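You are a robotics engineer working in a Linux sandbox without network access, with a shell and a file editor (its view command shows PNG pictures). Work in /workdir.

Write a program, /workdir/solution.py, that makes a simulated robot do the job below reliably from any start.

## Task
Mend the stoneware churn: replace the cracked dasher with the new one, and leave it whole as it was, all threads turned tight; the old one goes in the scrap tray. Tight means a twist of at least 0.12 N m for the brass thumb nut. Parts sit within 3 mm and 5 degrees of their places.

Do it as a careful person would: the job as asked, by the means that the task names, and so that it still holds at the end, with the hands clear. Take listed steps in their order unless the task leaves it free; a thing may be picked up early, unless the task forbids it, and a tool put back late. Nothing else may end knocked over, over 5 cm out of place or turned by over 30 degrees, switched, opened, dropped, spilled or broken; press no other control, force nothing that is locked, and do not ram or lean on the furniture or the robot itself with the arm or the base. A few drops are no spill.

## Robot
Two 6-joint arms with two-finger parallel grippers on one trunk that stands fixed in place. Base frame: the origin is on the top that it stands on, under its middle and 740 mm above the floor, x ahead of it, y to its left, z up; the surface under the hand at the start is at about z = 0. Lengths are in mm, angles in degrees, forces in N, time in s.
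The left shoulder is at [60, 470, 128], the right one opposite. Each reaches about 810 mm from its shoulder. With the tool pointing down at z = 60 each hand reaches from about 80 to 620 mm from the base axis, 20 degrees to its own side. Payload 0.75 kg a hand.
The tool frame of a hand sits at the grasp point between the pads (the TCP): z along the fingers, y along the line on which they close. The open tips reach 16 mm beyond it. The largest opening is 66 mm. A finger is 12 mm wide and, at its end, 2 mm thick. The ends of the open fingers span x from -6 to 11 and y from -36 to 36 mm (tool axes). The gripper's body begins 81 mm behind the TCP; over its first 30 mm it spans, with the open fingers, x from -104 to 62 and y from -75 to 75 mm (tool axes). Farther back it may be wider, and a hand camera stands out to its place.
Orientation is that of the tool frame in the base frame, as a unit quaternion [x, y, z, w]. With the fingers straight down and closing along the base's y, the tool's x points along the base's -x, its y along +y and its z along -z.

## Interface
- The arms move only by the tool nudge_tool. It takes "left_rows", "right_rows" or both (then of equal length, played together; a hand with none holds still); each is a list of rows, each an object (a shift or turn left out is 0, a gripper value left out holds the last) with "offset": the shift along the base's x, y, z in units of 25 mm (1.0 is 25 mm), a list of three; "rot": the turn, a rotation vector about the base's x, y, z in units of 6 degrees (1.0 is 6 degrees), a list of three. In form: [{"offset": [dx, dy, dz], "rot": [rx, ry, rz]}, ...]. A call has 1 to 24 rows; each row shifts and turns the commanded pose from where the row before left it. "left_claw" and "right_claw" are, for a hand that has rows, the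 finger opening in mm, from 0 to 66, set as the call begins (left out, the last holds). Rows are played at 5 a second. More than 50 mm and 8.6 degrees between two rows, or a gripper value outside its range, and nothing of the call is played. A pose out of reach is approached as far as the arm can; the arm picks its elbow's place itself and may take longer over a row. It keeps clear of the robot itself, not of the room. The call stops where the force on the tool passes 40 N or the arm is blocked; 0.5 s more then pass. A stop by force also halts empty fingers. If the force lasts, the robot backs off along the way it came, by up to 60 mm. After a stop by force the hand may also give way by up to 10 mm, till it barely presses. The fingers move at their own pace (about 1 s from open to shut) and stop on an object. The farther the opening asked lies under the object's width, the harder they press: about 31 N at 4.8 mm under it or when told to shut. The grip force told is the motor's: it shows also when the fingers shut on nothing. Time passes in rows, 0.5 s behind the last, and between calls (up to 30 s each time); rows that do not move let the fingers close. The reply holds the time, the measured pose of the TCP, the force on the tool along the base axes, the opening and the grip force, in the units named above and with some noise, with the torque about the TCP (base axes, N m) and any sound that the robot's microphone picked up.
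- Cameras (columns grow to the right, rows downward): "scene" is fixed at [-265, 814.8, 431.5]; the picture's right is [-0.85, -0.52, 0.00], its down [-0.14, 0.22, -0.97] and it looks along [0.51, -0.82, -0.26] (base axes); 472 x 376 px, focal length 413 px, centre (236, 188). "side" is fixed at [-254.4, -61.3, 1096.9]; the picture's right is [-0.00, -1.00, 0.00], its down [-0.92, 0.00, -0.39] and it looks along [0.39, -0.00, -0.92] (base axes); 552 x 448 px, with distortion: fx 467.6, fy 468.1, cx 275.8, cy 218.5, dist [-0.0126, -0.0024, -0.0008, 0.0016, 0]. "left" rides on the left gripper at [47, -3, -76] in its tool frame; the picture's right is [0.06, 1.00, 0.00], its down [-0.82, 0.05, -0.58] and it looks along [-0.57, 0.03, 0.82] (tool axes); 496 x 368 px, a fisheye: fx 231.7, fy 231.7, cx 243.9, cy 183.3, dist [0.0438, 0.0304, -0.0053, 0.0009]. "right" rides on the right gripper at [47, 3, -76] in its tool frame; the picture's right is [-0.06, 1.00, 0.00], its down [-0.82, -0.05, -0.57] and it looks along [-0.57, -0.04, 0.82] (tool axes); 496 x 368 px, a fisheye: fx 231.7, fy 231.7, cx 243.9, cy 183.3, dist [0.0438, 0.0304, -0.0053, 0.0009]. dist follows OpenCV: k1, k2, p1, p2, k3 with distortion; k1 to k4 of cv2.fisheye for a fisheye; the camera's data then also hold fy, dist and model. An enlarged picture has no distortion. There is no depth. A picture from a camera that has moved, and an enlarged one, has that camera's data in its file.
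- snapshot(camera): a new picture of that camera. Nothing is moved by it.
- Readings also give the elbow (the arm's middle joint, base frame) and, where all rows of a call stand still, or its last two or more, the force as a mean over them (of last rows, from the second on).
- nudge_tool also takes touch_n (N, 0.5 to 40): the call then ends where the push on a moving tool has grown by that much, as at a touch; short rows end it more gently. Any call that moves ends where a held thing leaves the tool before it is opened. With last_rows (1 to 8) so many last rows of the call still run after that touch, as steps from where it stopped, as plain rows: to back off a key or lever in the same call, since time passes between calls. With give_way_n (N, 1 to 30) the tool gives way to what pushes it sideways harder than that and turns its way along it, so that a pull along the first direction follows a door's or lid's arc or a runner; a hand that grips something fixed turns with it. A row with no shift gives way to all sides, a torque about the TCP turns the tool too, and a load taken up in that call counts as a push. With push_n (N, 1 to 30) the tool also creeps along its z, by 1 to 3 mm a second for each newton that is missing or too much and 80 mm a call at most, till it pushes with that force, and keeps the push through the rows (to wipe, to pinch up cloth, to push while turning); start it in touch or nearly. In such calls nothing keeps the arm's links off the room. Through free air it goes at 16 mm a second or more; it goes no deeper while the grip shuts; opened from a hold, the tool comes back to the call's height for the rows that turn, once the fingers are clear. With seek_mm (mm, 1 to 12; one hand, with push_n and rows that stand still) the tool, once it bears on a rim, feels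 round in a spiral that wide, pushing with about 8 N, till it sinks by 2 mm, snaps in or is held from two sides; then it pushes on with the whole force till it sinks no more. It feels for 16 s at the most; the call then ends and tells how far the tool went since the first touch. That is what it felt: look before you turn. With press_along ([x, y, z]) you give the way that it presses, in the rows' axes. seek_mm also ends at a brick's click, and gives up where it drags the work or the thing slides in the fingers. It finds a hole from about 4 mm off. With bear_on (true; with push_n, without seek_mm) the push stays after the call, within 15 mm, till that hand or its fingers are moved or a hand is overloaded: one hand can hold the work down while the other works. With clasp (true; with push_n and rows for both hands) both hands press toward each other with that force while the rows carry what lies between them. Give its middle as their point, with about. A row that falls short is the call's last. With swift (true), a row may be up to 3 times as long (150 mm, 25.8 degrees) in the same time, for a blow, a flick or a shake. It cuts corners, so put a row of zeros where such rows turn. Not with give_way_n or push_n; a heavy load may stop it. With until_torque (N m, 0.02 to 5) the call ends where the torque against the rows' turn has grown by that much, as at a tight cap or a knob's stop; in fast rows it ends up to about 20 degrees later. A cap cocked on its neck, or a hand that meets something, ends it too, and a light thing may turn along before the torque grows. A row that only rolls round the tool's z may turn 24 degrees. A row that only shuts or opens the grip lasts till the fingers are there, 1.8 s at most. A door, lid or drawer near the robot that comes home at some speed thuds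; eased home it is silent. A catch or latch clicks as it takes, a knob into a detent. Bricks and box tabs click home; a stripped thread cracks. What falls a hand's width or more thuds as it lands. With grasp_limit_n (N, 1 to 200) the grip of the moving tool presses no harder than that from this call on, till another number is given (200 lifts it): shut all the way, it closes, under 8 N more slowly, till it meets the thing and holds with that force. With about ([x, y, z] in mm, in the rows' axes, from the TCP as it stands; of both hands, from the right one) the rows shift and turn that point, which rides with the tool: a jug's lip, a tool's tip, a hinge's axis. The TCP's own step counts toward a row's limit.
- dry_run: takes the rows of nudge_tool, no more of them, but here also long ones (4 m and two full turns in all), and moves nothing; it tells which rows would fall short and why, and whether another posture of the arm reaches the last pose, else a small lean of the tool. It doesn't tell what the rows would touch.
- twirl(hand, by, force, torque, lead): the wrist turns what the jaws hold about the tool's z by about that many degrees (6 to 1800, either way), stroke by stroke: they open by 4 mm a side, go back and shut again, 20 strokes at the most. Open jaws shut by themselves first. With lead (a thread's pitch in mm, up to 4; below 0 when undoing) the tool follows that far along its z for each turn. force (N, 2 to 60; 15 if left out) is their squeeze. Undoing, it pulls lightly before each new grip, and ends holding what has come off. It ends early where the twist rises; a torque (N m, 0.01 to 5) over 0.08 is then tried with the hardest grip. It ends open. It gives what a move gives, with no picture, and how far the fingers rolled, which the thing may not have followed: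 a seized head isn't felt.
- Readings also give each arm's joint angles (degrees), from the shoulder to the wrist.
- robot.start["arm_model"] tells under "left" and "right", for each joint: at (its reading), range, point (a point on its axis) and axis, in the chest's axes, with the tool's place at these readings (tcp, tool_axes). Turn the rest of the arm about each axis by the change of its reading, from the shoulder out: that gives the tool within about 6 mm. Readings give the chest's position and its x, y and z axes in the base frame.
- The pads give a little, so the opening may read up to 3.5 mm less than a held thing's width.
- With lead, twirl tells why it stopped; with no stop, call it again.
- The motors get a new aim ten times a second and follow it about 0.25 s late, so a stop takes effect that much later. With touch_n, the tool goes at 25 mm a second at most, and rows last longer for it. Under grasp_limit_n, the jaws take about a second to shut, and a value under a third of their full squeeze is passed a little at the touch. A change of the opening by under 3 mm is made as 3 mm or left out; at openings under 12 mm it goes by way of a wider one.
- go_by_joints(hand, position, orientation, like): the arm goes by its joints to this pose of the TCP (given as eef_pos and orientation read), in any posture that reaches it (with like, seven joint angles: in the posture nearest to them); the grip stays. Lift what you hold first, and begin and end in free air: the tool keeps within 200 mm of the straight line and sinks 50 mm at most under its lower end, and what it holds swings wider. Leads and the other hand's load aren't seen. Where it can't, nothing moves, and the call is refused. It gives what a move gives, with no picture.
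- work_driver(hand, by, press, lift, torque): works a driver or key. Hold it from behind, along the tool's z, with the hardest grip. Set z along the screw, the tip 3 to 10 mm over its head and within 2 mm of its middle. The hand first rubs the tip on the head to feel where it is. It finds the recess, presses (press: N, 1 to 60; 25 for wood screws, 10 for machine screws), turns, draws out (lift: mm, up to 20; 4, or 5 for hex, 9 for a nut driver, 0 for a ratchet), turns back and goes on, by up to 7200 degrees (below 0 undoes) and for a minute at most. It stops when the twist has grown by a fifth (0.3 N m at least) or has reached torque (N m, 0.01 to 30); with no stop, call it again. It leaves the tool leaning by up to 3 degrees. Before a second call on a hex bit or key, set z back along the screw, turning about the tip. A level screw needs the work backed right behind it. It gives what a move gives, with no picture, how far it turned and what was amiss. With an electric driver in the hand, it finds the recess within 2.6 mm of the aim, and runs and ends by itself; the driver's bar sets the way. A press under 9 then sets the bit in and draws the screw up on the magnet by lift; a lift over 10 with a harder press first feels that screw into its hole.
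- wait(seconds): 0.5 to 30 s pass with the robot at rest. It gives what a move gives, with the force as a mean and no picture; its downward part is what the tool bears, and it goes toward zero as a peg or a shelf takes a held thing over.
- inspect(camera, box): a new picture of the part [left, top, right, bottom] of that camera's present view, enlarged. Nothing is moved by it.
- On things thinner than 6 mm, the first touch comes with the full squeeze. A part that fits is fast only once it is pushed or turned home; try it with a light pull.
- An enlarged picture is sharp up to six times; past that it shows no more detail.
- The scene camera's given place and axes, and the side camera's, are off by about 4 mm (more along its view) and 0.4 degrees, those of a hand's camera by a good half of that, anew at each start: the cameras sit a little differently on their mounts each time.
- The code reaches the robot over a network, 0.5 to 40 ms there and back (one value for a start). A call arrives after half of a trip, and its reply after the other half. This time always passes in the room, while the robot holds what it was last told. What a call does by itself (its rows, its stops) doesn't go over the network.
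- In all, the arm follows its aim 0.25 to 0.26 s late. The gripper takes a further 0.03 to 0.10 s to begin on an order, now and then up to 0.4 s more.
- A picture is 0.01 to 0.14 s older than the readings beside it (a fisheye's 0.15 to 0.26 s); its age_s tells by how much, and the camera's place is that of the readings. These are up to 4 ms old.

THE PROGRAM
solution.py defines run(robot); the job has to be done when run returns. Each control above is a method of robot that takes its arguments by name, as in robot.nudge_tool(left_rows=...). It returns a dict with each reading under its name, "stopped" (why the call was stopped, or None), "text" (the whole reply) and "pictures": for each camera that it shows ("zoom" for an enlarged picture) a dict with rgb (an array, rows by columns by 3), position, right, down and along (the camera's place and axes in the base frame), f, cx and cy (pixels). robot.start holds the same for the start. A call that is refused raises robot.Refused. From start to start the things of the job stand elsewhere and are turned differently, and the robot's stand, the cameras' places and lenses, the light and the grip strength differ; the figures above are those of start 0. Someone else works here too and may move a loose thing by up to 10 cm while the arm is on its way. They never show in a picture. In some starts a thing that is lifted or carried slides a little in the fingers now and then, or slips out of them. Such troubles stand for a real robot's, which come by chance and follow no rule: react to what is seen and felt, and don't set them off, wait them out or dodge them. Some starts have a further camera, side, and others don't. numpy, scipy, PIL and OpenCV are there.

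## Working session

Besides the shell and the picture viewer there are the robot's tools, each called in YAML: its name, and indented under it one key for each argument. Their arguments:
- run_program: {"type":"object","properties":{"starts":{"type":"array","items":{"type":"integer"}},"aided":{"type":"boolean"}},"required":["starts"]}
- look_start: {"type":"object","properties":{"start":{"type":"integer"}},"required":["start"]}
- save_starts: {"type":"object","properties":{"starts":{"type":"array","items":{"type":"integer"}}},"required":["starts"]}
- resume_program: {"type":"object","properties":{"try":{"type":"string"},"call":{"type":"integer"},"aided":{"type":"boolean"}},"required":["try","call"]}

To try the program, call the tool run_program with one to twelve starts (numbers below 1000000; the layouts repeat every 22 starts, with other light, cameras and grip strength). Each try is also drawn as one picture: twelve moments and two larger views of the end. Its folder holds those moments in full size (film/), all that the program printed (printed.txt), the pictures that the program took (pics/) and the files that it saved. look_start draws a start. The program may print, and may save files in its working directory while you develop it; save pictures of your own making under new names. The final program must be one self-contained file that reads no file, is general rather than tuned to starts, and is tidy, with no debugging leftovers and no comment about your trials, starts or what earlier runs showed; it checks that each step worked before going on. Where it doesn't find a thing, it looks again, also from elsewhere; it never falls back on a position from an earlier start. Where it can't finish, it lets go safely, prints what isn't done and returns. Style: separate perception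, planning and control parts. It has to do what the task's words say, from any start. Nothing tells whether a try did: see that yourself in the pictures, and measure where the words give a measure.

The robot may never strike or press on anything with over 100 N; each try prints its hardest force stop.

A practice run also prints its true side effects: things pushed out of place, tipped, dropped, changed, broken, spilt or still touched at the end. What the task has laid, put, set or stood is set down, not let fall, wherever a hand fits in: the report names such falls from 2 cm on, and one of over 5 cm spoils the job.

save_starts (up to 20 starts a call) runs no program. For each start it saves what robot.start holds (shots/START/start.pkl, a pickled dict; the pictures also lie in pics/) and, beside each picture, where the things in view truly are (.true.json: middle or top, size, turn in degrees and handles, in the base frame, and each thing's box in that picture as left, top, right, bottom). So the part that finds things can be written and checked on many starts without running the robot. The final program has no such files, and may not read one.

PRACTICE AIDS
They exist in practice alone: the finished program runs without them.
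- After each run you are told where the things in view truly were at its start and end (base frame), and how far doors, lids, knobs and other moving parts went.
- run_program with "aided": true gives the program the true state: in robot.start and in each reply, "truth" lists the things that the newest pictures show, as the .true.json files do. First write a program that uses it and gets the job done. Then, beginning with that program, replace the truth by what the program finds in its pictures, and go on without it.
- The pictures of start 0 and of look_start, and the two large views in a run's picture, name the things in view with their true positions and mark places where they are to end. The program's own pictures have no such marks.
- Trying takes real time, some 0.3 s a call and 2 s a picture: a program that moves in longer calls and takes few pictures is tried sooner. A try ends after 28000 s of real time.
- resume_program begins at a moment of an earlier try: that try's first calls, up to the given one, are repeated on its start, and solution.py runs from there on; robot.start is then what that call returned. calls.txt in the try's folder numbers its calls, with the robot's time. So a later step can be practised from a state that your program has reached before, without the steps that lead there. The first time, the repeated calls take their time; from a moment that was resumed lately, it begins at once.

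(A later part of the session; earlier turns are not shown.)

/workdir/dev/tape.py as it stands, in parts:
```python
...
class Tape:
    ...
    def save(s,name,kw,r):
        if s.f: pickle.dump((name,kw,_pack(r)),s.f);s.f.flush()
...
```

```bash
cd /workdir/dev && cat src/60_control.py
```

```text
# ============================================================================
# Control: one arm
# ============================================================================

def rounded(T):
    """The robot keeps its orders to a tenth of a millimetre."""
    return frame(T[:3, 3].round(1), T[:3, :3])


class Arm:
    """One arm, moved in true poses. Its joints are soft and stick, so the orders have to lead the readings."""
    MOST_LEAD = np.array([np.inf, np.inf, np.inf, 0.9, 0.9, np.inf])   # so that the wrist gives way sideways

    def __init__(self, robot, scene, planner, hand):
        self.robot, self.scene, self.planner, self.hand = robot, scene, planner, hand
        self.world, self.link = scene.world, scene.world.links[hand]
        self.note(robot.start)
        self.order, self.order_known, self.shut = self.reading, False, False
        self.width = 0.0   # of what the fingers were last shut on
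        self.lens = View(robot.start["pictures"][hand])
        fit = self.lens.fit(fingers(self.opening), inv(self.lens.pose) @ self.reading, covariance([3] * 3, [0.25] * 3))
        self.world.enter_arm(hand, inv(fit.pose))

    def note(self, reply):
        self.reply, self.opening = reply, reply[self.hand + "_opening"]
        self.force, self.torque = reply[self.hand + "_force"], reply[self.hand + "_wrist_torque"]
        axes = Rotation.from_quat(reply[self.hand + "_orientation"]).as_matrix()
        self.reading = self.scene.readings[self.hand] = frame(reply[self.hand + "_eef_pos"], axes)

    @property
    def pose(self):
        return self.world.tool(self.hand, self.reading)

    @property
    def at_ease(self):
        """The order that leaves every joint where it is, in the middle of its slack."""
        return self.link.bent(self.reading, self.link.slack(self.reading)[0])

    def play(self, orders, claw=None, **options):
        """Go through some orders, one for each row. Tells whether they ran to their end."""
        if claw is not None:
            options[self.hand + "_claw"], self.shut = float(claw), claw == 0
        for start in range(0, len(orders), 24):
            path = [rounded(T) for T in [self.order] + orders[start:start + 24]]
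            rows = [{"offset": ((B[:3, 3] - A[:3, 3]) / 25).tolist(), "rot": (turn_of(B[:3, :3] @ A[:3, :3].T) / 6).tolist()}
                    for A, B in pairs(path)]
            self.note(self.robot.nudge_tool(**{self.hand + "_rows": rows}, **options))
            if self.reply["stopped"] or "out of reach" in self.reply["text"]:
                self.order, self.order_known = self.reading, False
                return False
            self.order = path[-1]
        return True

    def reset_order(self):
        """Rows only shift the order; at the start and after a stop it has to be set outright."""
        if self.order_known:
            return
        order = rounded(self.at_ease)
        try:
            self.note(self.robot.go_by_joints(
                hand=self.hand, position=order[:3, 3].tolist(), like=list(self.reply[self.hand + "_joint angles"]),
                orientation=Rotation.from_matrix(order[:3, :3]).as_quat().tolist()))
        except self.robot.Refused:
            return
        self.order, self.order_known = order, True

    @property
    def holds(self):
        return self.shut and -4.5 < self.opening - self.width < 3

    def relax(self, claw=None):
        """Stay in place without pressing on anything, while the fingers go to an opening."""
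        orders = line(self.order, self.at_ease)
        self.play(orders + orders[-1:] * (claw is not None), claw)

    def grip(self, hold, light=False):
        orders, self.width = line(self.order, self.at_ease), hold.width
        self.play(orders + orders[-1:] * 4, 0, grasp_limit_n=12 if light else 200)

    def pause(self):
        self.play([self.order])

    def roll(self, angle, rise=0.0, step=22.0, before=0, after=0, **options):
        """Turn the last joint alone, between some still rows; seen from above, a positive angle is anticlockwise."""
        shares = [0] * before + list(np.linspace(0, 1, int(abs(angle) / step) + 2)[1:]) + [1] * after
        return self.play([raised(self.order, rise * share) @ upright(yaw=-angle * share) for share in shares], **options)

    def follow(self, poses, free=False, before=0, after=0, **options):
        """Go through some poses. Unless the way is free, the lead that the orders have built up is kept."""
        link, orders = self.link, [self.order]
        lead = wrap(link.angles(self.order) - link.angles(self.reading))
        for A, B in pairs([self.reading] + [self.world.reading_at(self.hand, T) for T in poses]):
            change, (middle, width) = wrap(link.angles(B) - link.angles(A)), link.slack(B)
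            way = np.sign(change) * (np.abs(change) > 0.2 * width)
            most = width if free else self.MOST_LEAD
            spare = np.clip(lead - middle, -most, most)
            lead = middle + spare + way * np.maximum(0.7 * width - way * spare, 0)
            orders += line(orders[-1], link.bent(B, lead), 48, 8.4)
        return self.play(orders[:1] * before + orders[1:] + orders[-1:] * after, **options)

    def move(self, goal, **options):
        return self.follow(line(self.pose, goal), **options)

    def travel(self, goal, claw=None):
        """Go to a pose by a clear route. Only an empty hand changes its opening."""
        claw = None if self.scene.held(self.hand) else claw
        self.reset_order()
        poses = self.planner.route(self.hand, self.pose, goal, max(self.opening, claw or 0))
        if not self.follow(poses, free=True, after=2, claw=claw):
            raise Trouble("the hand was stopped on its way")

    def sight(self, name=None):
        """A new picture; with a name, an enlarged one of that thing."""
        sight = Sight(self.hand, self.reading, self.opening, self.lens)
        points = self.scene.showing(sight, name)[0] if name else []
        if len(points):
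            pixels = self.lens.pixels(points)
            low, high = np.clip([pixels.min(0) - 16, pixels.max(0) + 16], 0, self.lens.size)
            if (high - low).max() < 240:
                reply = self.robot.inspect(camera=self.hand, box=np.r_[low, high].tolist())
                return sight._replace(view=View(reply["pictures"]["zoom"]))
        return sight._replace(view=View(self.robot.snapshot(camera=self.hand)["pictures"][self.hand]))


class Stroke:
    """A straight move in small steps that holds a point of the tool on its line and notices when it is held up."""

    def __init__(self, arm, way, point=(0, 0, 0)):
        self.arm, self.way, self.point = arm, way, point
        self.lag = 0.0   # how far the orders have run ahead of the tool
        self.shift = np.zeros(3)   # of the line, as found by touch
        self.friction = 9.0 if way[2] > 0 else 5.5   # the most force against the way that is read in free air

    @property
    def place(self):
        return apply(self.arm.pose, self.point)

    @property
    def push(self):
        return -self.way @ self.arm.force - self.friction

    def sideways(self, vector):
        return vector - (vector @ self.way) * self.way

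    def gap(self, goal):
        return (apply(goal, self.point) - self.place) @ self.way

    def miss(self, goal):
        return self.sideways(apply(goal, self.point) + self.shift - self.place)

    def step(self, goal, length, lean=0.7):
        """Small corrections are left to the wrist, up to some lean, since the large joints stick."""
        start, shift = self.place, limited(self.miss(goal), 6)
        lever = start - self.arm.link.wrist(self.arm.pose)
        axes = turn(np.degrees(np.cross(lever, shift) / (lever @ lever))) @ self.arm.pose[:3, :3]
        axes = turn(limited(self.sideways(turn_of(axes @ goal[:3, :3].T)), lean)) @ goal[:3, :3]
        if not self.arm.move(frame(start + shift + length * self.way, axes) @ frame(-np.array(self.point))):
            raise Trouble("the hand was stopped")
        went = (self.place - start) @ self.way
        self.lag = max(0.0, self.lag + length - went) * (length > 0)
        if went > max(2.0, 0.9 * length):
            self.lag, self.friction = 0.0, self.friction + np.clip(self.push, 0, 1)

    def line_up(self, goal, tolerance, depth=np.inf, lean=0.7):
        """Correct what is amiss sideways and, if it is more than some depth, along the way."""
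        for _ in range(4):
            if abs(self.gap(goal)) > depth:
                self.step(goal, self.gap(goal), lean)
            elif norm(self.miss(goal)) > tolerance:
                self.step(goal, 0, lean)

    def run(self, goal, pace, press=4.5, tolerance=1.5, lag=20.0):
        """Go on to a goal, slowing down near it. Tells whether it was reached before the tool pressed on something."""
        while self.gap(goal) > tolerance:
            if self.push > press + 4 * (self.lag < 1) or self.lag > lag:
                return False
            self.step(goal, min(max(0.6 * self.gap(goal), min(self.gap(goal) - 0.5, 5), 2), pace))
        return True

    def touch_down(self, goal):
        """Go on slowly, a little past a goal, till the held part rests on something."""
        self.run(frame(5 * self.way) @ goal, 3, 3, lag=self.lag + 5.5)

    def feel_round(self, goal, twist):
        """Slide to and fro across the line, touching down lightly. Tells whether the tool then sank on.

        By turns, it sweeps widely round the place where it caught, and narrowly round the line itself.
        """
        self.arm.relax()
        level, caught, easing = self.gap(goal), self.shift - self.miss(goal), True
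        for k in range(60):
            spread = 1 + k / 70
            middle, radius = (np.zeros(3), 0.9) if k // 10 % 2 else (caught, 2.4)
            self.shift = middle + (*ring(radius * spread, 1, 155 * k)[0], 0)
            self.step(goal @ upright(yaw=twist * spread * np.sin(2 * k)), -1.0 if easing else 0.9, lean=2)
            if self.gap(goal) < level - 1.3:
                self.lag, self.shift = 0.0, (middle + self.shift - self.miss(goal)) / 2
                return True
            easing = self.gap(goal) < level + 0.25 if easing else self.lag > 2.2
        return False

    def settle(self, goal, twist):
        """Touch down at a goal, feeling round if the held part comes to rest short of it."""
        for _ in range(3):
            self.touch_down(goal)
            if self.gap(goal) < 2 or not self.feel_round(goal, twist):
                return

    def work_in(self, goal, pace, twist=0.0):
        """Go on to a goal, feeling round where the held part catches."""
        for _ in range(8):
            if self.run(goal, pace, lag=pace + 0.8):
                return True
            if not self.feel_round(goal, twist):
                break
        return False
```

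View /workdir/runs/077_start87/film.png

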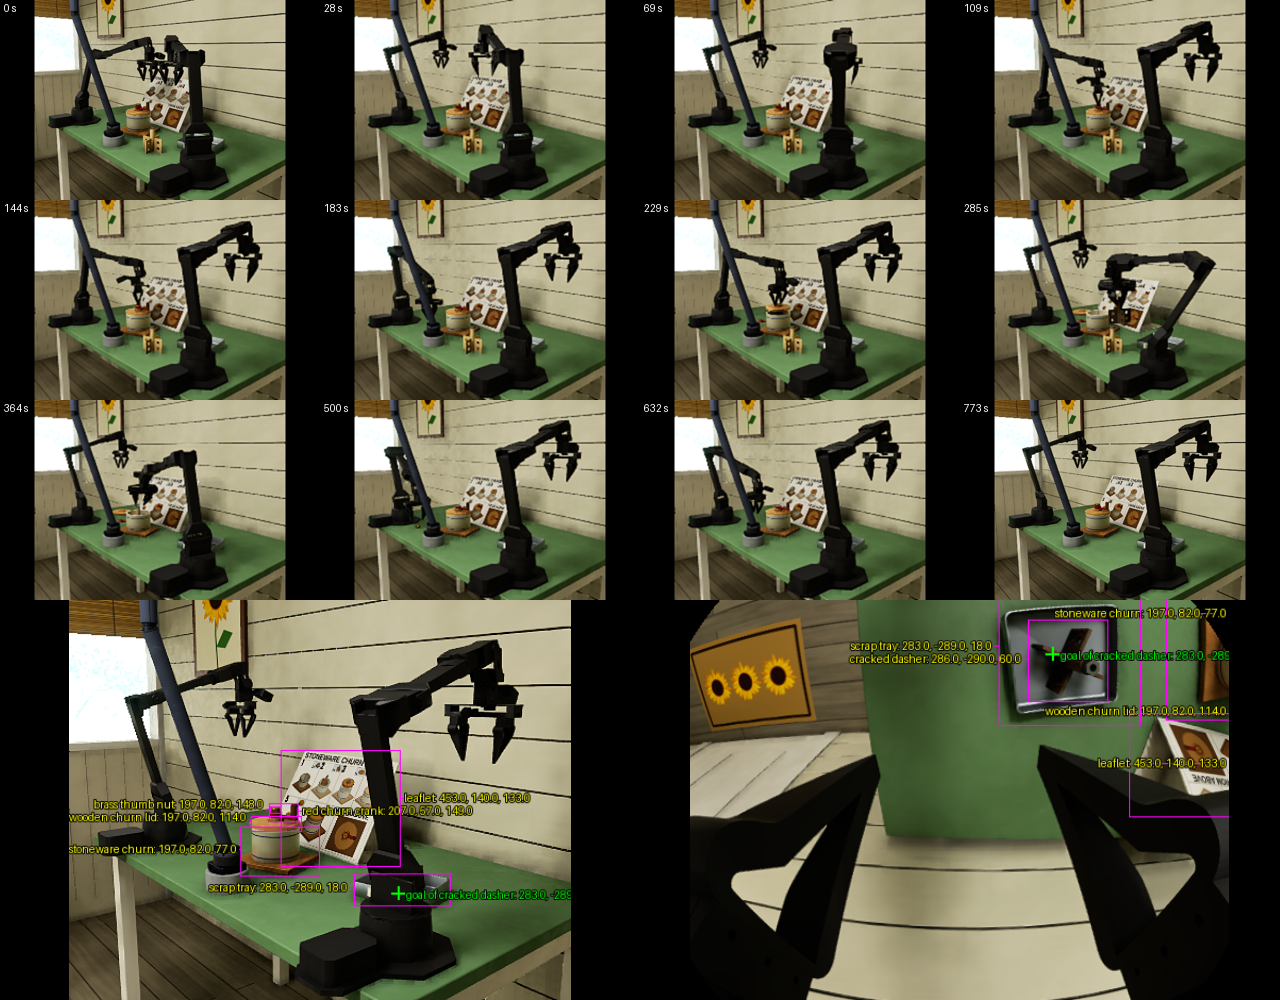

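```bash
cd /workdir/runs; ls 077_start87/pics | grep png | tr '\n' ' ' | cut -c1-3000; echo; awk '{print}' 077_start87/calls.txt | grep -n -E "go_by" ; grep -E "go_by" 077_start89/calls.txt; cat 077_start87/pics/$(ls 077_start87/pics | grep json | tail -1) | head -c 700
```

```text
000_left.png 000_right.png 000_scene.png 000_side.png 008_left.png 010_left.png 013_left.png 015_left.png 019_right.png 021_right.png 024_right.png 026_right.png 030_left.png 034_right.png 037_right.png 040_right.png 044_left.png 047_left.png 049_left.png 052_left.png 053_zoom.png 062_left.png 068_left.png 073_left.png 078_left.png 083_left.png 088_left.png 093_left.png 102_zoom.png 106_zoom.png 114_left.png 117_left.png 119_left.png 120_zoom.png 133_zoom.png 135_zoom.png 144_left.png 146_left.png 147_zoom.png 161_left.png 163_left.png 172_left.png 177_right.png 179_right.png 198_right.png 201_right.png 203_right.png 211_right.png 214_right.png 218_right.png 229_right.png 231_right.png 235_right.png 236_right.png 280_right.png 281_zoom.png 286_left.png 290_left.png 302_left.png 304_left.png 305_zoom.png 307_left.png 308_left.png 329_left.png 330_zoom.png 332_left.png 336_left.png 348_zoom.png 350_left.png 351_zoom.png 353_zoom.png 354_left.png 378_left.png 379_zoom.png 381_left.png 382_zoom.png 392_left.png 393_zoom.png 395_left.png 399_left.png 410_zoom.png 418_left.png 420_left.png 422_left.png 425_left.png 428_left.png 430_left.png 434_left.png 445_zoom.png 447_left.png 448_zoom.png 450_zoom.png 451_left.png 466_left.png 467_zoom.png 470_left.png 472_left.png 473_zoom.png 485_zoom.png 488_zoom.png 496_left.png 500_left.png 504_left.png 514_zoom.png 516_zoom.png 524_left.png 528_left.png 532_left.png 542_zoom.png 544_left.png 545_zoom.png 547_zoom.png 548_left.png 557_left.png 558_zoom.png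 560_left.png 561_zoom.png 570_left.png 574_left.png 578_left.png 584_left.png 588_left.png 593_left.png 599_left.png 614_left.png 615_zoom.png 618_left.png 619_zoom.png 620_zoom.png 621_zoom.png 

1:1 1.3 s go_by_joints
3:3 6.0 s go_by_joints
373:373 478.4 s go_by_joints
569:569 763.2 s go_by_joints
1 0.8 s go_by_joints
3 4.7 s go_by_joints
251 357.3 s go_by_joints
480 635.4 s go_by_joints
{"position": [180.7, 127.5, 295.9], "right": [0.9216, 0.3873, -0.0242], "down": [0.333, -0.7571, 0.562], "along": [0.1993, -0.526, -0.8267], "f": 1488.4, "cx": 261.1, "cy": 729.3, "age_s": 0.172}
```

```bash
cd /workdir; cat > tools/sheet.py <<'E'
import sys,glob,os
from PIL import Image,ImageDraw
run=sys.argv[1]; a,b=int(sys.argv[2]),int(sys.argv[3])
fs=[f for f in sorted(glob.glob(f'/workdir/runs/{run}*/pics/*.png')) if a<=int(os.path.basename(f)[:3])<=b]
W,H=320,240;n=5
im=Image.new('RGB',(W*n,H*((len(fs)+n-1)//n)))
for k,f in enumerate(fs):
    p=Image.open(f).convert('RGB');p.thumbnail((W,H));im.paste(p,(W*(k%n),H*(k//n)))
    ImageDraw.Draw(im).text((W*(k%n)+3,H*(k//n)+3),os.path.basename(f),fill=(255,0,255))
im.save(sys.argv[4] if len(sys.argv)>4 else '/workdir/view/a.png')
E
python tools/sheet.py 077_start87 392 500 view/a.png; ls runs/077_start89/pics | grep png | tr '\n' ' '
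```

```text
000_left.png 000_right.png 000_scene.png 000_side.png 007_left.png 010_left.png 012_left.png 015_left.png 019_right.png 021_right.png 024_right.png 026_right.png 030_left.png 034_right.png 037_right.png 040_right.png 044_left.png 047_left.png 049_left.png 052_left.png 053_zoom.png 062_left.png 068_left.png 073_left.png 078_left.png 084_left.png 089_left.png 094_left.png 104_zoom.png 106_zoom.png 115_left.png 117_left.png 120_left.png 121_zoom.png 132_zoom.png 136_zoom.png 144_left.png 148_left.png 149_zoom.png 162_left.png 165_left.png 173_left.png 178_right.png 180_right.png 198_right.png 201_right.png 203_right.png 211_right.png 216_left.png 220_left.png 231_left.png 233_left.png 235_left.png 236_left.png 268_left.png 269_zoom.png 271_left.png 275_left.png 291_left.png 293_left.png 295_left.png 298_left.png 300_left.png 303_left.png 307_left.png 316_left.png 319_left.png 320_zoom.png 322_left.png 323_left.png 367_left.png 368_zoom.png 371_left.png 375_left.png 389_zoom.png 391_left.png 392_zoom.png 394_zoom.png 395_left.png 413_left.png 414_zoom.png 416_left.png 417_zoom.png 427_left.png 428_zoom.png 430_left.png 434_left.png 446_zoom.png 448_left.png 449_zoom.png 451_zoom.png 452_left.png 465_left.png 466_zoom.png 469_left.png 470_zoom.png 481_left.png 485_left.png 489_left.png 494_left.png 499_left.png 504_left.png 510_left.png 521_left.png 522_zoom.png 525_left.png 526_zoom.png 527_zoom.png 528_zoom.png 
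```

View /workdir/view/a.png

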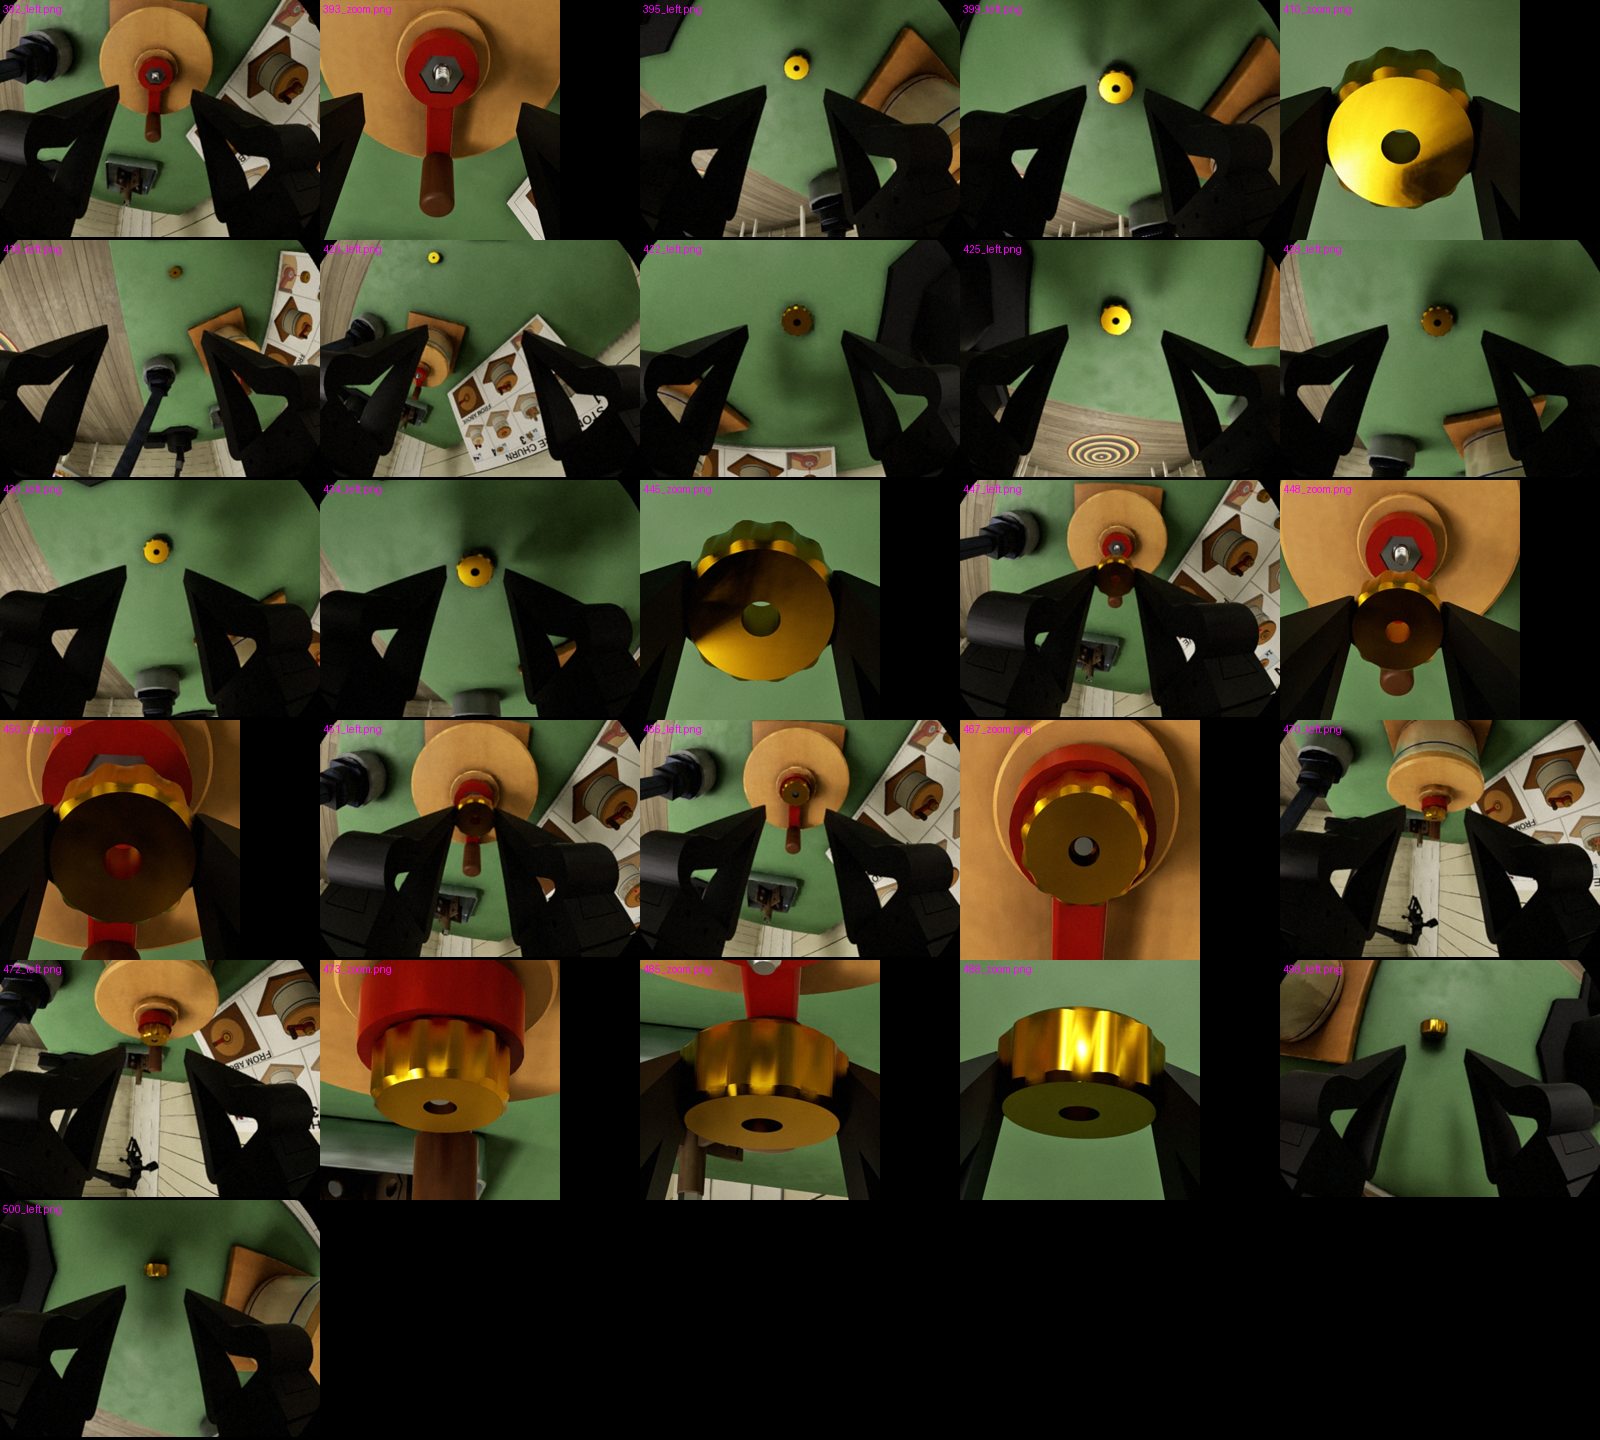

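```bash
cd /workdir; python tools/sheet.py 077_start89 268 372 view/a.png
```

```text
(no output)
```

View /workdir/view/a.png

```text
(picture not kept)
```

```bash
cd /workdir/dev && cat src/40_scene.py
```

```text
# ============================================================================
# Perception: finding the things, and keeping track of them
# ============================================================================

TABLE_GREEN = np.array([0.77, 1.0, 0.58])
CELL = 5.0
GRID = np.stack(np.meshgrid(np.arange(-400, 720, CELL), np.arange(-750, 755, CELL), indexing="ij"), -1)


class Sight(NamedTuple):
    """A picture from a hand's camera, with the readings of that hand."""
    hand: str
    reading: np.ndarray
    opening: float
    view: View


class Scene:
    """Where all things are. A thing stands on the table, and is in the filter, or rides on the churn or in a hand."""
    BRINK = 40.0   # the strip along the table's edge that is left alone

    def __init__(self, world):
        self.world = world
        self.standing = []
        self.riding = {}    # name: carrier, and pose on it
        self.loose = set()  # riders that haven't been measured since they were moved
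        self.fallen = set()  # parts that lie anyhow, until they have been stood up again
        self.inverted = set()  # those of them that look upright, but are known to be upside down
        self.readings = {}  # the newest of each hand
        self.balance = {}   # for each camera, the gains that take out its colour cast
        self.room = self.table = None

    def pose(self, name):
        if name in HANDS:
            return self.world.tool(name, self.readings[name])
        if name in self.riding:
            carrier, offset = self.riding[name]
            return self.pose(carrier) @ offset
        return self.world.pose(name)

    def carrier(self, name):
        return self.riding.get(name, (None,))[0]

    def held(self, hand):
        return next((name for name in self.riding if self.carrier(name) == hand), None)

    def names(self):
        return self.standing + [name for name in self.riding if self.carrier(name) in (*HANDS, *self.standing)]

    def forget(self, name):
        self.riding.pop(name, None)
        self.standing = [other for other in self.standing if other != name]

    def stand(self, name, T, doubt):
        """Note a thing as standing level at about this pose."""
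        self.forget(name)
        self.standing.append(name)
        self.fallen.discard(name)
        self.inverted.discard(name)
        spin = doubt if KINDS[name].period else 0.01
        self.world.enter(name, upright(*T[:3, 3], yaw_of(T)), [doubt, doubt, 0.2, 0.1, 0.1, spin])

    def lie(self, name, T, doubt):
        """Note a part as fallen, at about this pose."""
        self.stand(name, T, doubt)
        self.fallen.add(name)
        self.world.enter(name, T, [doubt] * 5 + [doubt if KINDS[name].period else 0.01])

    def hold(self, name):
        kind = KINDS[name]
        return name in self.fallen and tilt_of(self.pose(name)) > 10 and kind.rescue or kind.hold

    def ride(self, name, carrier, offset, loose=True):
        self.forget(name)
        self.riding[name] = (carrier, offset)
        (self.loose.add if loose else self.loose.discard)(name)

    def shape(self, name):
        """The shape of a thing with those that ride on it; loose ones only hide it."""
        shape = Shape(KINDS[name].shape.rough).add(self.carrier(name) == "churn" and KINDS[name].top or KINDS[name].shape)
        for other, (carrier, offset) in self.riding.items():
            if carrier == name and other in self.loose:
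                shape.solids += self.shape(other).placed(offset)
            elif carrier == name:
                shape.add(self.shape(other), offset)
        return shape

    def camera(self, sight):
        return self.world.camera(sight.hand, sight.reading)

    def relative(self, sight, name):
        """The pose of a thing in the camera's frame."""
        if self.carrier(name) == sight.hand:
            return inv(self.world.pose(sight.hand + " camera")) @ self.riding[name][1]
        return inv(self.camera(sight)) @ self.pose(name)

    def blockers(self, sight, name):
        """What may hide a thing and its riders, in the camera's frame."""
        solids = finger_shadow(sight.opening).placed(inv(self.world.pose(sight.hand + " camera")))
        for other in self.names():
            if name not in (other, self.carrier(other)):
                solids += KINDS[other].shape.placed(self.relative(sight, other))
        return solids + ROBOT.placed(inv(self.camera(sight)))

    def showing(self, sight, name):
        """The points of a thing that should show, in the camera's frame, and their share of its outline."""
        T = self.relative(sight, name)
        points, _, _, seen = sight.view.visible(self.shape(name), T, self.blockers(sight, name))
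        return apply(T, points), seen

    def observe(self, sight, name):
        """Check a standing thing in a picture; this also refines its pose and the errors of the arm."""
        self.world.loosen(sight.hand, [0.01] * 6)
        self.world.loosen(name, [0.3, 0.3, 0, 0, 0, 0.3 * bool(KINDS[name].period)])
        fit = self.world.observe(sight, name, self.shape(name), self.blockers(sight, name))
        riders = {other for other in self.riding if self.carrier(other) == name}
        if fit.match > 0.45 and not fit.good and riders - self.loose:
            self.loose |= riders
            return self.observe(sight, name)
        return fit.good

    def slips(self, name):
        """How a part may be off on its carrier: a covariance, the poses that look nearly alike, and larger slips."""
        kind, (carrier, offset) = KINDS[name], self.riding[name]
        spin = 5 if kind.period else 0.01
        swing = 180 if (name, carrier) == ("crank", "churn") else 30 * bool(kind.period)
        turns = sorted(range(-swing, swing + 1, 6), key=abs)
        if carrier == "churn":
            poses = [inv(offset) @ upright(z=offset[2, 3] + z, yaw=yaw_of(offset) + yaw) @ frame(axes=turn((0, kind.droop, 0)))
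                     for z in (0, -3, 3)[:1 if kind.top else 3] for yaw in turns]
            return covariance(np.repeat(kind.play, (2, 1, 2)), spin), [np.eye(4)] + poses[:bool(kind.droop)], poses
        grip, hinge = frame(self.hold(name).point), offset[1, :3]
        moves = [*product([0], (2, -2, -6, -10), (0, -10, 10)), *product((-5, 5), (0, -5), [0])]
        return (turning_about(grip[:3, 3], covariance(1.5, 1.5, 2, 3, 3, spin)),
                [upright(yaw=yaw) for yaw in (0, 90)[:2 if kind.period == 90 else 1]],
                [grip @ frame(side * np.cross(hinge, UP) + z * UP, turn(tilt * hinge)) @ inv(grip) @ upright(yaw=yaw)
                 for side, z, tilt in moves for yaw in turns])

    def measure(self, sight, name):
        """Measure how a part sits on the churn or in the hand. Tells whether it shows."""
        shape, T, blockers = self.shape(name), self.relative(sight, name), self.blockers(sight, name)
        doubt, twins, slips = self.slips(name)

        def best(guesses):
            fits = []
            for guess in guesses:
                fits.append(sight.view.fit(shape, guess, doubt, blockers))
                if fits[-1].match > 0.85 and fits[-1].seen > 0.9 * fits[0].seen and len(fits) >= len(twins):
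                    break
            return max(fits, key=lambda fit: fit.merit)

        fit = best(T @ twin for twin in twins)
        if fit.match < 0.8:
            slipped = best(T @ slip for slip in slips).pose
            other = best(slipped @ twin for twin in twins)
            fit = other if other.merit > fit.merit + 0.06 else fit
        if norm(log6(inv(T) @ fit.pose)) > 3:
            fit = best([fit.pose])
        if fit.match > 0.6:
            carrier, offset = self.riding[name]
            hexagon_only = carrier == "churn" and KINDS[name].top
            self.ride(name, carrier, offset @ inv(T) @ (nearest_turn(fit.pose, T, 60) if hexagon_only else fit.pose), loose=False)
        return fit.match > 0.6

    def colours(self, sight):
        return sight.view.colours(self.balance[sight.hand])

    def bare_table(self, sight, name):
        """A map of where the picture should show the bare table, if it weren't for a thing and its riders."""
        cells, bare = GRID[::2, ::2], self.table[::2, ::2].copy()
        points = apply(inv(self.camera(sight)), at_height(cells[bare], 0))
        bare[bare] = ~hidden(points, np.zeros(3), self.blockers(sight, name))
        return cv2.resize(cv2.erode(np.float32(bare), np.ones((3, 3))), GRID.shape[1::-1])

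    def evidence(self, sight, layer, z=0.0, bare=None):
        """A layer of the picture, as a map at some height; it may be kept to where the bare table lies behind."""
        camera = self.camera(sight)
        points = apply(inv(camera), np.dstack([GRID, np.full(GRID.shape[:2], z)]))
        pixels = np.where(points[..., 2:] > 0, sight.view.pixels(points), -9)
        result = cv2.remap(layer, np.float32(pixels), None, cv2.INTER_LINEAR)
        if bare is not None:
            behind = camera[:2, 3] + (GRID - camera[:2, 3]) * camera[2, 3] / max(camera[2, 3] - z, 1)
            result *= cv2.remap(bare, np.float32((behind - GRID[0, 0])[..., ::-1] / CELL), None, cv2.INTER_LINEAR)
        return result

    def map_table(self, sights):
        """Note the table's colour, how far it reaches, and how much bare room there is round each cell of it."""
        for hand in HANDS:
            samples = np.vstack([sight.view.table_colours() for sight in sights if sight.hand == hand])
            self.balance[hand] = TABLE_GREEN / np.median(samples, 0)
        green = np.max([self.evidence(sight, self.colours(sight)["green"]) for sight in sights], 0) > 0.5
        low, high = np.percentile(GRID[depth_inside(green) > 30], [0.3, 99.7], axis=0)
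        self.table = ((GRID > low - 30) & (GRID < high + 30)).all(-1)
        self.room = np.minimum(depth_inside(green), depth_inside(self.table) - self.BRINK)

    def free_room(self, without=()):
        """For each cell, how far it lies from the robot's feet and from the things that stand about."""
        feet = np.abs(GRID) * (0, 1) + np.maximum(GRID, 60) * (1, 0)
        room = np.minimum(norm(GRID) - 48, np.where(GRID[..., 0] > -150, norm(feet - (60, 470)) - 100, 999))
        for name in self.standing:
            if name not in without:
                room = np.minimum(room, KINDS[name].distance(self.pose(name), GRID))
        return room

    def propose(self, sights, name, count):
        """The standing poses at which the colours of the pictures speak most for a thing."""
        kind, layers = KINDS[name], []
        views = [(sight, self.colours(sight), self.bare_table(sight, name)) for sight in sights]
        room = self.table * self.free_room((name, "tray") if name == "old dasher" else (name,))
        for colour, points in kind.marks:
            maps = np.array([self.evidence(sight, colours[colour], points[0, 2], bare) for sight, colours, bare in views])
            if colour == "green":
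                layers.append(np.where(np.abs(maps).max(0) > 0.5, 2 * np.maximum(maps.max(0), 0), np.float32(1)))
            else:
                maps = np.array([cv2.dilate(layer, np.ones((3, 3))) for layer in maps]) if kind.thin else maps
                layers.append(maps.sum(0) / np.maximum(np.abs(maps).sum(0), 1))
        yaws = np.arange(0, max(kind.period, 1), 5 if name == "leaflet" else 10)
        scores = np.array([sum(gather(layer, apply(upright(yaw=yaw), points)) for layer, (_, points) in zip(layers, kind.marks))
                           for yaw in yaws])
        scores[:, room < 0.2 * kind.radius] = 0
        poses = []
        while len(poses) < count and scores.max() > 0.35 * (len(layers) + 1):
            k, i, j = np.unravel_index(scores.argmax(), scores.shape)
            poses.append(upright(*GRID[i, j], 0, yaws[k]))
            similar = np.abs(wrap(yaws - yaws[k], max(kind.period, 1))) < (50 if kind.period == 90 else 30)
            scores[similar[:, None, None] & (norm(GRID - GRID[i, j]) < 0.4 * kind.radius + 10)] = 0
        return poses

    def traces(self, sights, name, count):
        """Where a fallen part may be, by its colour: on the table or, less likely, on the churn's board or on its top."""
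        kind, churn = KINDS[name], self.pose("churn")
        top, board = norm(GRID - churn[:2, 3]) < 62, KINDS["churn"].distance(churn, GRID) == 0
        shares = np.array([self.table & ~top, 0.2 * (board & ~top) * (kind.colour != "wood"), 0.4 * top])
        disc, heights = patch(ring(0.8 * kind.size, 12), 0, 0.2), np.array([0, 15, 118]) + 0.6 * kind.size
        scores = np.zeros(shares.shape)
        for sight in sights:
            colours = self.colours(sight)
            layer, plain = (np.maximum(colours[colour], 0) for colour in (kind.colour, "red" if name == "crank" else "wood"))
            maps = [self.evidence(sight, plain, heights[0], self.bare_table(sight, name)),
                    *(self.evidence(sight, layer, z) for z in heights[1:])]
            scores += shares * [gather(evidence, disc) for evidence in maps]
        places = []
        while len(places) < count and scores.max() > 0.06:
            k, i, j = np.unravel_index(scores.argmax(), scores.shape)
            places.append(frame(np.r_[GRID[i, j], heights[k]] - kind.middle))
            scores[k, top if k == 2 else norm(GRID - GRID[i, j]) < 1.5 * kind.size] = 0
        return places

    def best_fit(self, sight, name, guesses, doubt):
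        """The best of the fits that start from some poses; None if too little shows."""
        shape, blockers, to_camera = self.shape(name), self.blockers(sight, name), inv(self.camera(sight))
        fits = [sight.view.fit(shape, to_camera @ T, doubt, blockers) for T in guesses]
        fits = sorted((fit for fit in fits if fit.seen > 0.35), key=lambda fit: -fit.match)[:6]
        fits = [sight.view.fit(shape, fit.pose, doubt / 4, blockers) for fit in fits]
        return max((fit for fit in fits if fit.seen > 0.45), key=lambda fit: fit.match, default=None)

    def detect(self, sight, name):
        """The fit of a thing standing anywhere in a picture, or None. Its place is found first, then its turn."""
        period, places, fit = KINDS[name].period, self.propose([sight], name, 3), None
        doubt = covariance(6, 6, 5, 1.7, 1.7, 6 if period else 0.01)
        for step in ({90: 15, 180: 45}.get(period, 360), 15):
            yaws = range(0, {0: 1, 90: 90}.get(period, 360), step)
            fit = self.best_fit(sight, name, [T @ upright(yaw=yaw) for T in places for yaw in yaws], doubt)
            if fit is None:
                return None
            places = [self.camera(sight) @ fit.pose]
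        return fit if fit.sure else None

    def find_on_churn(self, sight, name):
        """Search a picture for a part on its seat, or caught above it and askew, and note how it sits."""
        kind, churn = KINDS[name], self.pose("churn")
        heights = [kind.seat] if kind.top else np.arange(kind.seat, ROD_TOP, 6)
        guesses = [churn @ upright(z=z, yaw=yaw) @ frame(axes=turn((0, tilt, 0)))
                   for z in heights for tilt in (0, 13, 26) if tilt == 0 or z > kind.seat
                   for yaw in range(0, 360, 20 if kind.period else 60 if tilt else 360)]
        self.ride(name, "churn", upright(z=kind.seat))
        fit = self.best_fit(sight, name, guesses, covariance(2.5, 2.5, 3, 5, 5, 7 if kind.period else 0.01))
        if fit is None or not fit.sure:
            self.forget(name)
            return False
        self.ride(name, "churn", inv(churn) @ self.camera(sight) @ fit.pose)
        self.fallen -= {name} - self.inverted
        return True

    def likenesses(self, sight, name, doubt):
        """Some poses near the noted place of a part, turned in any way, at which it matches a picture."""
        kind, blockers, camera = KINDS[name], self.blockers(sight, name), self.camera(sight)
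        pivot, level = frame(kind.middle), inv(camera) @ frame(apply(self.pose(name), kind.middle))
        guesses, fits = [level @ T @ inv(pivot) for T in attitudes(kind.tilts, kind.period)], []
        for step in (1, 1, 0.5, 0):
            fits = leaders(fits + [sight.view.fit(kind.shape, T, doubt, blockers) for T in guesses], kind)
            changes = np.vstack([np.eye(6), -np.eye(6)]) * np.repeat((0.4 * kind.size, 16), 3) * step
            guesses = [fit.pose @ pivot @ exp6(change) @ inv(pivot) for fit in fits for change in changes]
        return [camera @ fit.pose for fit in fits]

    def find_fallen(self, sights, name):
        """Search some pictures for a part near its noted place, and note the pose that suits all of them."""
        kind = KINDS[name]
        spin = 1 if kind.period else 0.01
        wide = turning_about(kind.middle, covariance([0.2 * kind.size] * 3, 8, 8, 8 * spin))
        slack = turning_about(kind.middle, covariance([0.5] * 3, 1, 1, spin))
        views = [(sight.view, self.camera(sight), self.blockers(sight, name)) for sight in sights]

        def tried(T):
            doubt, fits = wide, []
            for view, camera, blockers in 3 * views:
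                fits.append(view.fit(kind.shape, inv(camera) @ T, doubt, blockers))
                T, doubt = camera @ fits[-1].pose, fits[-1].doubt + slack
            match, seen = np.array([(fit.match, fit.seen) for fit in fits[-len(views):]]).T
            return match @ seen / max(seen.sum(), 1.5), T

        options = [tried(T) for sight in sights for T in self.likenesses(sight, name, wide)]
        match, T = max(options, key=lambda option: option[0], default=(0, None))
        if match < 0.7:
            self.forget(name)
            return False
        self.lie(name, T, 3)
        for sight in sights:
            self.observe(sight, name)
        T = self.pose(name)
        if tilt_of(T) < 5 and abs(T[2, 3] - TRAY_FLOOR * self.in_tray(T)) < 6:
            self.stand(name, upright(*T[:2, 3], TRAY_FLOOR * self.in_tray(T), yaw_of(T)), 3)
        return True

    def find(self, sight, name):
        """Search a picture for a thing, wherever it stands, and note its pose."""
        fit = self.detect(sight, name)
        if fit is None:
            return False
        T = self.camera(sight) @ fit.pose
        if name in self.standing:
            T = nearest_turn(T, self.pose(name), KINDS[name].period)
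        if name == "tray":   # its edges are too alike to tell its distance, or to learn the errors of the arm from it
            eye, middle = self.camera(sight)[:3, 3], apply(T, 25 * UP)
            middle = eye + (middle - eye) * (eye[2] - 25) / (eye[2] - middle[2])
            self.stand(name, upright(*middle[:2], 0, yaw_of(T)), 5)
            return True
        place = upright(*T[:2, 3], TRAY_FLOOR * self.in_tray(T), yaw_of(T))
        if name not in self.standing or not self.world.learn(sight, name, fit):
            self.stand(name, place, 50)
            self.world.learn(sight, name, fit)
        return self.observe(sight, name)

    def spot(self, sight, name):
        """Look for a standing thing in a picture, first where it was."""
        return (name in self.standing and name != "tray" and self.observe(sight, name)
                or name not in self.fallen and self.find(sight, name))

    def in_tray(self, T):
        return "tray" in self.standing and apart(T, self.pose("tray")) < 45

    def over_churn(self, T):
        return apart(T, self.pose("churn")) < 80

    def height(self, name):
        """How far a part on the churn is above its seat."""
        return self.riding[name][1][2, 3] - KINDS[name].seat

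    def seated(self, name, above=0.0):
        """Whether a part is on the rod, and no higher than this above its seat."""
        if self.carrier(name) != "churn":
            return False
        offset = self.riding[name][1]
        return self.height(name) < above + 2.5 and norm(offset[:2, 3]) < 4.5 and tilt_of(offset) < 10


def attitudes(most_tilt, period, step=30):
    """Evenly spread turns of a body that looks the same after some turn about its axis."""
    return [upright(yaw=towards) @ frame(axes=turn((0, tilt, 0))) @ upright(yaw=spin)
            for tilt in range(0, most_tilt + 1, step) for spin in range(0, max(period, 1), step)
            for towards in np.linspace(0, 360, int(360 / step * np.sin(np.radians(tilt))) + 1, endpoint=False)]


def leaders(fits, kind, count=6):
    """The best fits of a thing that lie some way apart."""
    best, points = [], kind.shape.edges[::9, :3]
    for fit in sorted((fit for fit in fits if fit.seen > 0.4), key=lambda fit: -fit.match):
        gaps = [norm(apply(fit.pose, points) - apply(other.pose, points)).mean() for other in best]
        if len(best) < count and min(gaps, default=np.inf) > 0.25 * kind.size:
            best.append(fit)
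    return best


def depth_inside(mask):
    """For each cell of a map, how far it lies inside a region."""
    return CELL * cv2.distanceTransform(np.pad(np.uint8(mask), 1), cv2.DIST_L2, 5)[1:-1, 1:-1]


def gather(layer, points):
    """For each cell of a map, the map's mean over some points round that cell."""
    cells = np.round(points[:, :2] / CELL).astype(int)
    half = np.abs(cells).max()
    kernel = np.zeros((2 * half + 1,) * 2, np.float32)
    np.add.at(kernel, tuple((cells + half).T), 1 / len(points))
    return cv2.filter2D(layer, -1, kernel, borderType=cv2.BORDER_CONSTANT)
```

```bash
cd /workdir; ls runs/077_start90/pics | grep png | tr '\n' ' '; echo; grep go_by runs/077_start90/calls.txt; python tools/sheet.py 077_start90 340 660 view/a.png
```

```text
000_left.png 000_right.png 000_scene.png 000_side.png 008_left.png 010_left.png 013_left.png 015_left.png 019_right.png 021_right.png 024_right.png 026_right.png 030_left.png 034_right.png 037_right.png 040_right.png 044_left.png 047_left.png 050_left.png 052_left.png 053_zoom.png 063_left.png 069_left.png 074_left.png 079_left.png 084_left.png 089_left.png 094_left.png 103_zoom.png 106_zoom.png 114_left.png 116_left.png 119_left.png 120_zoom.png 132_zoom.png 136_zoom.png 145_left.png 149_left.png 150_zoom.png 164_left.png 167_left.png 175_left.png 180_right.png 198_right.png 202_right.png 204_right.png 213_right.png 215_right.png 219_right.png 230_right.png 232_right.png 234_right.png 235_right.png 263_right.png 264_zoom.png 269_left.png 273_left.png 283_left.png 285_left.png 286_zoom.png 289_left.png 290_left.png 328_left.png 329_zoom.png 331_left.png 335_left.png 347_zoom.png 350_left.png 351_zoom.png 353_zoom.png 354_left.png 432_zoom.png 434_left.png 435_zoom.png 437_zoom.png 438_left.png 515_zoom.png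 517_left.png 518_zoom.png 520_zoom.png 521_left.png 573_left.png 574_zoom.png 576_left.png 577_zoom.png 588_zoom.png 590_left.png 591_zoom.png 593_zoom.png 594_left.png 629_left.png 630_zoom.png 632_left.png 636_left.png 647_zoom.png 649_left.png 650_zoom.png 652_zoom.png 653_left.png 668_left.png 669_zoom.png 672_left.png 673_zoom.png 683_left.png 688_left.png 692_left.png 696_left.png 703_left.png 709_left.png 714_left.png 731_left.png 732_zoom.png 735_left.png 737_left.png 738_zoom.png 748_left.png 749_zoom.png 750_zoom.png 751_zoom.png 752_zoom.png 
1 0.8 s go_by_joints
3 5.6 s go_by_joints
684 789.8 s go_by_joints
```

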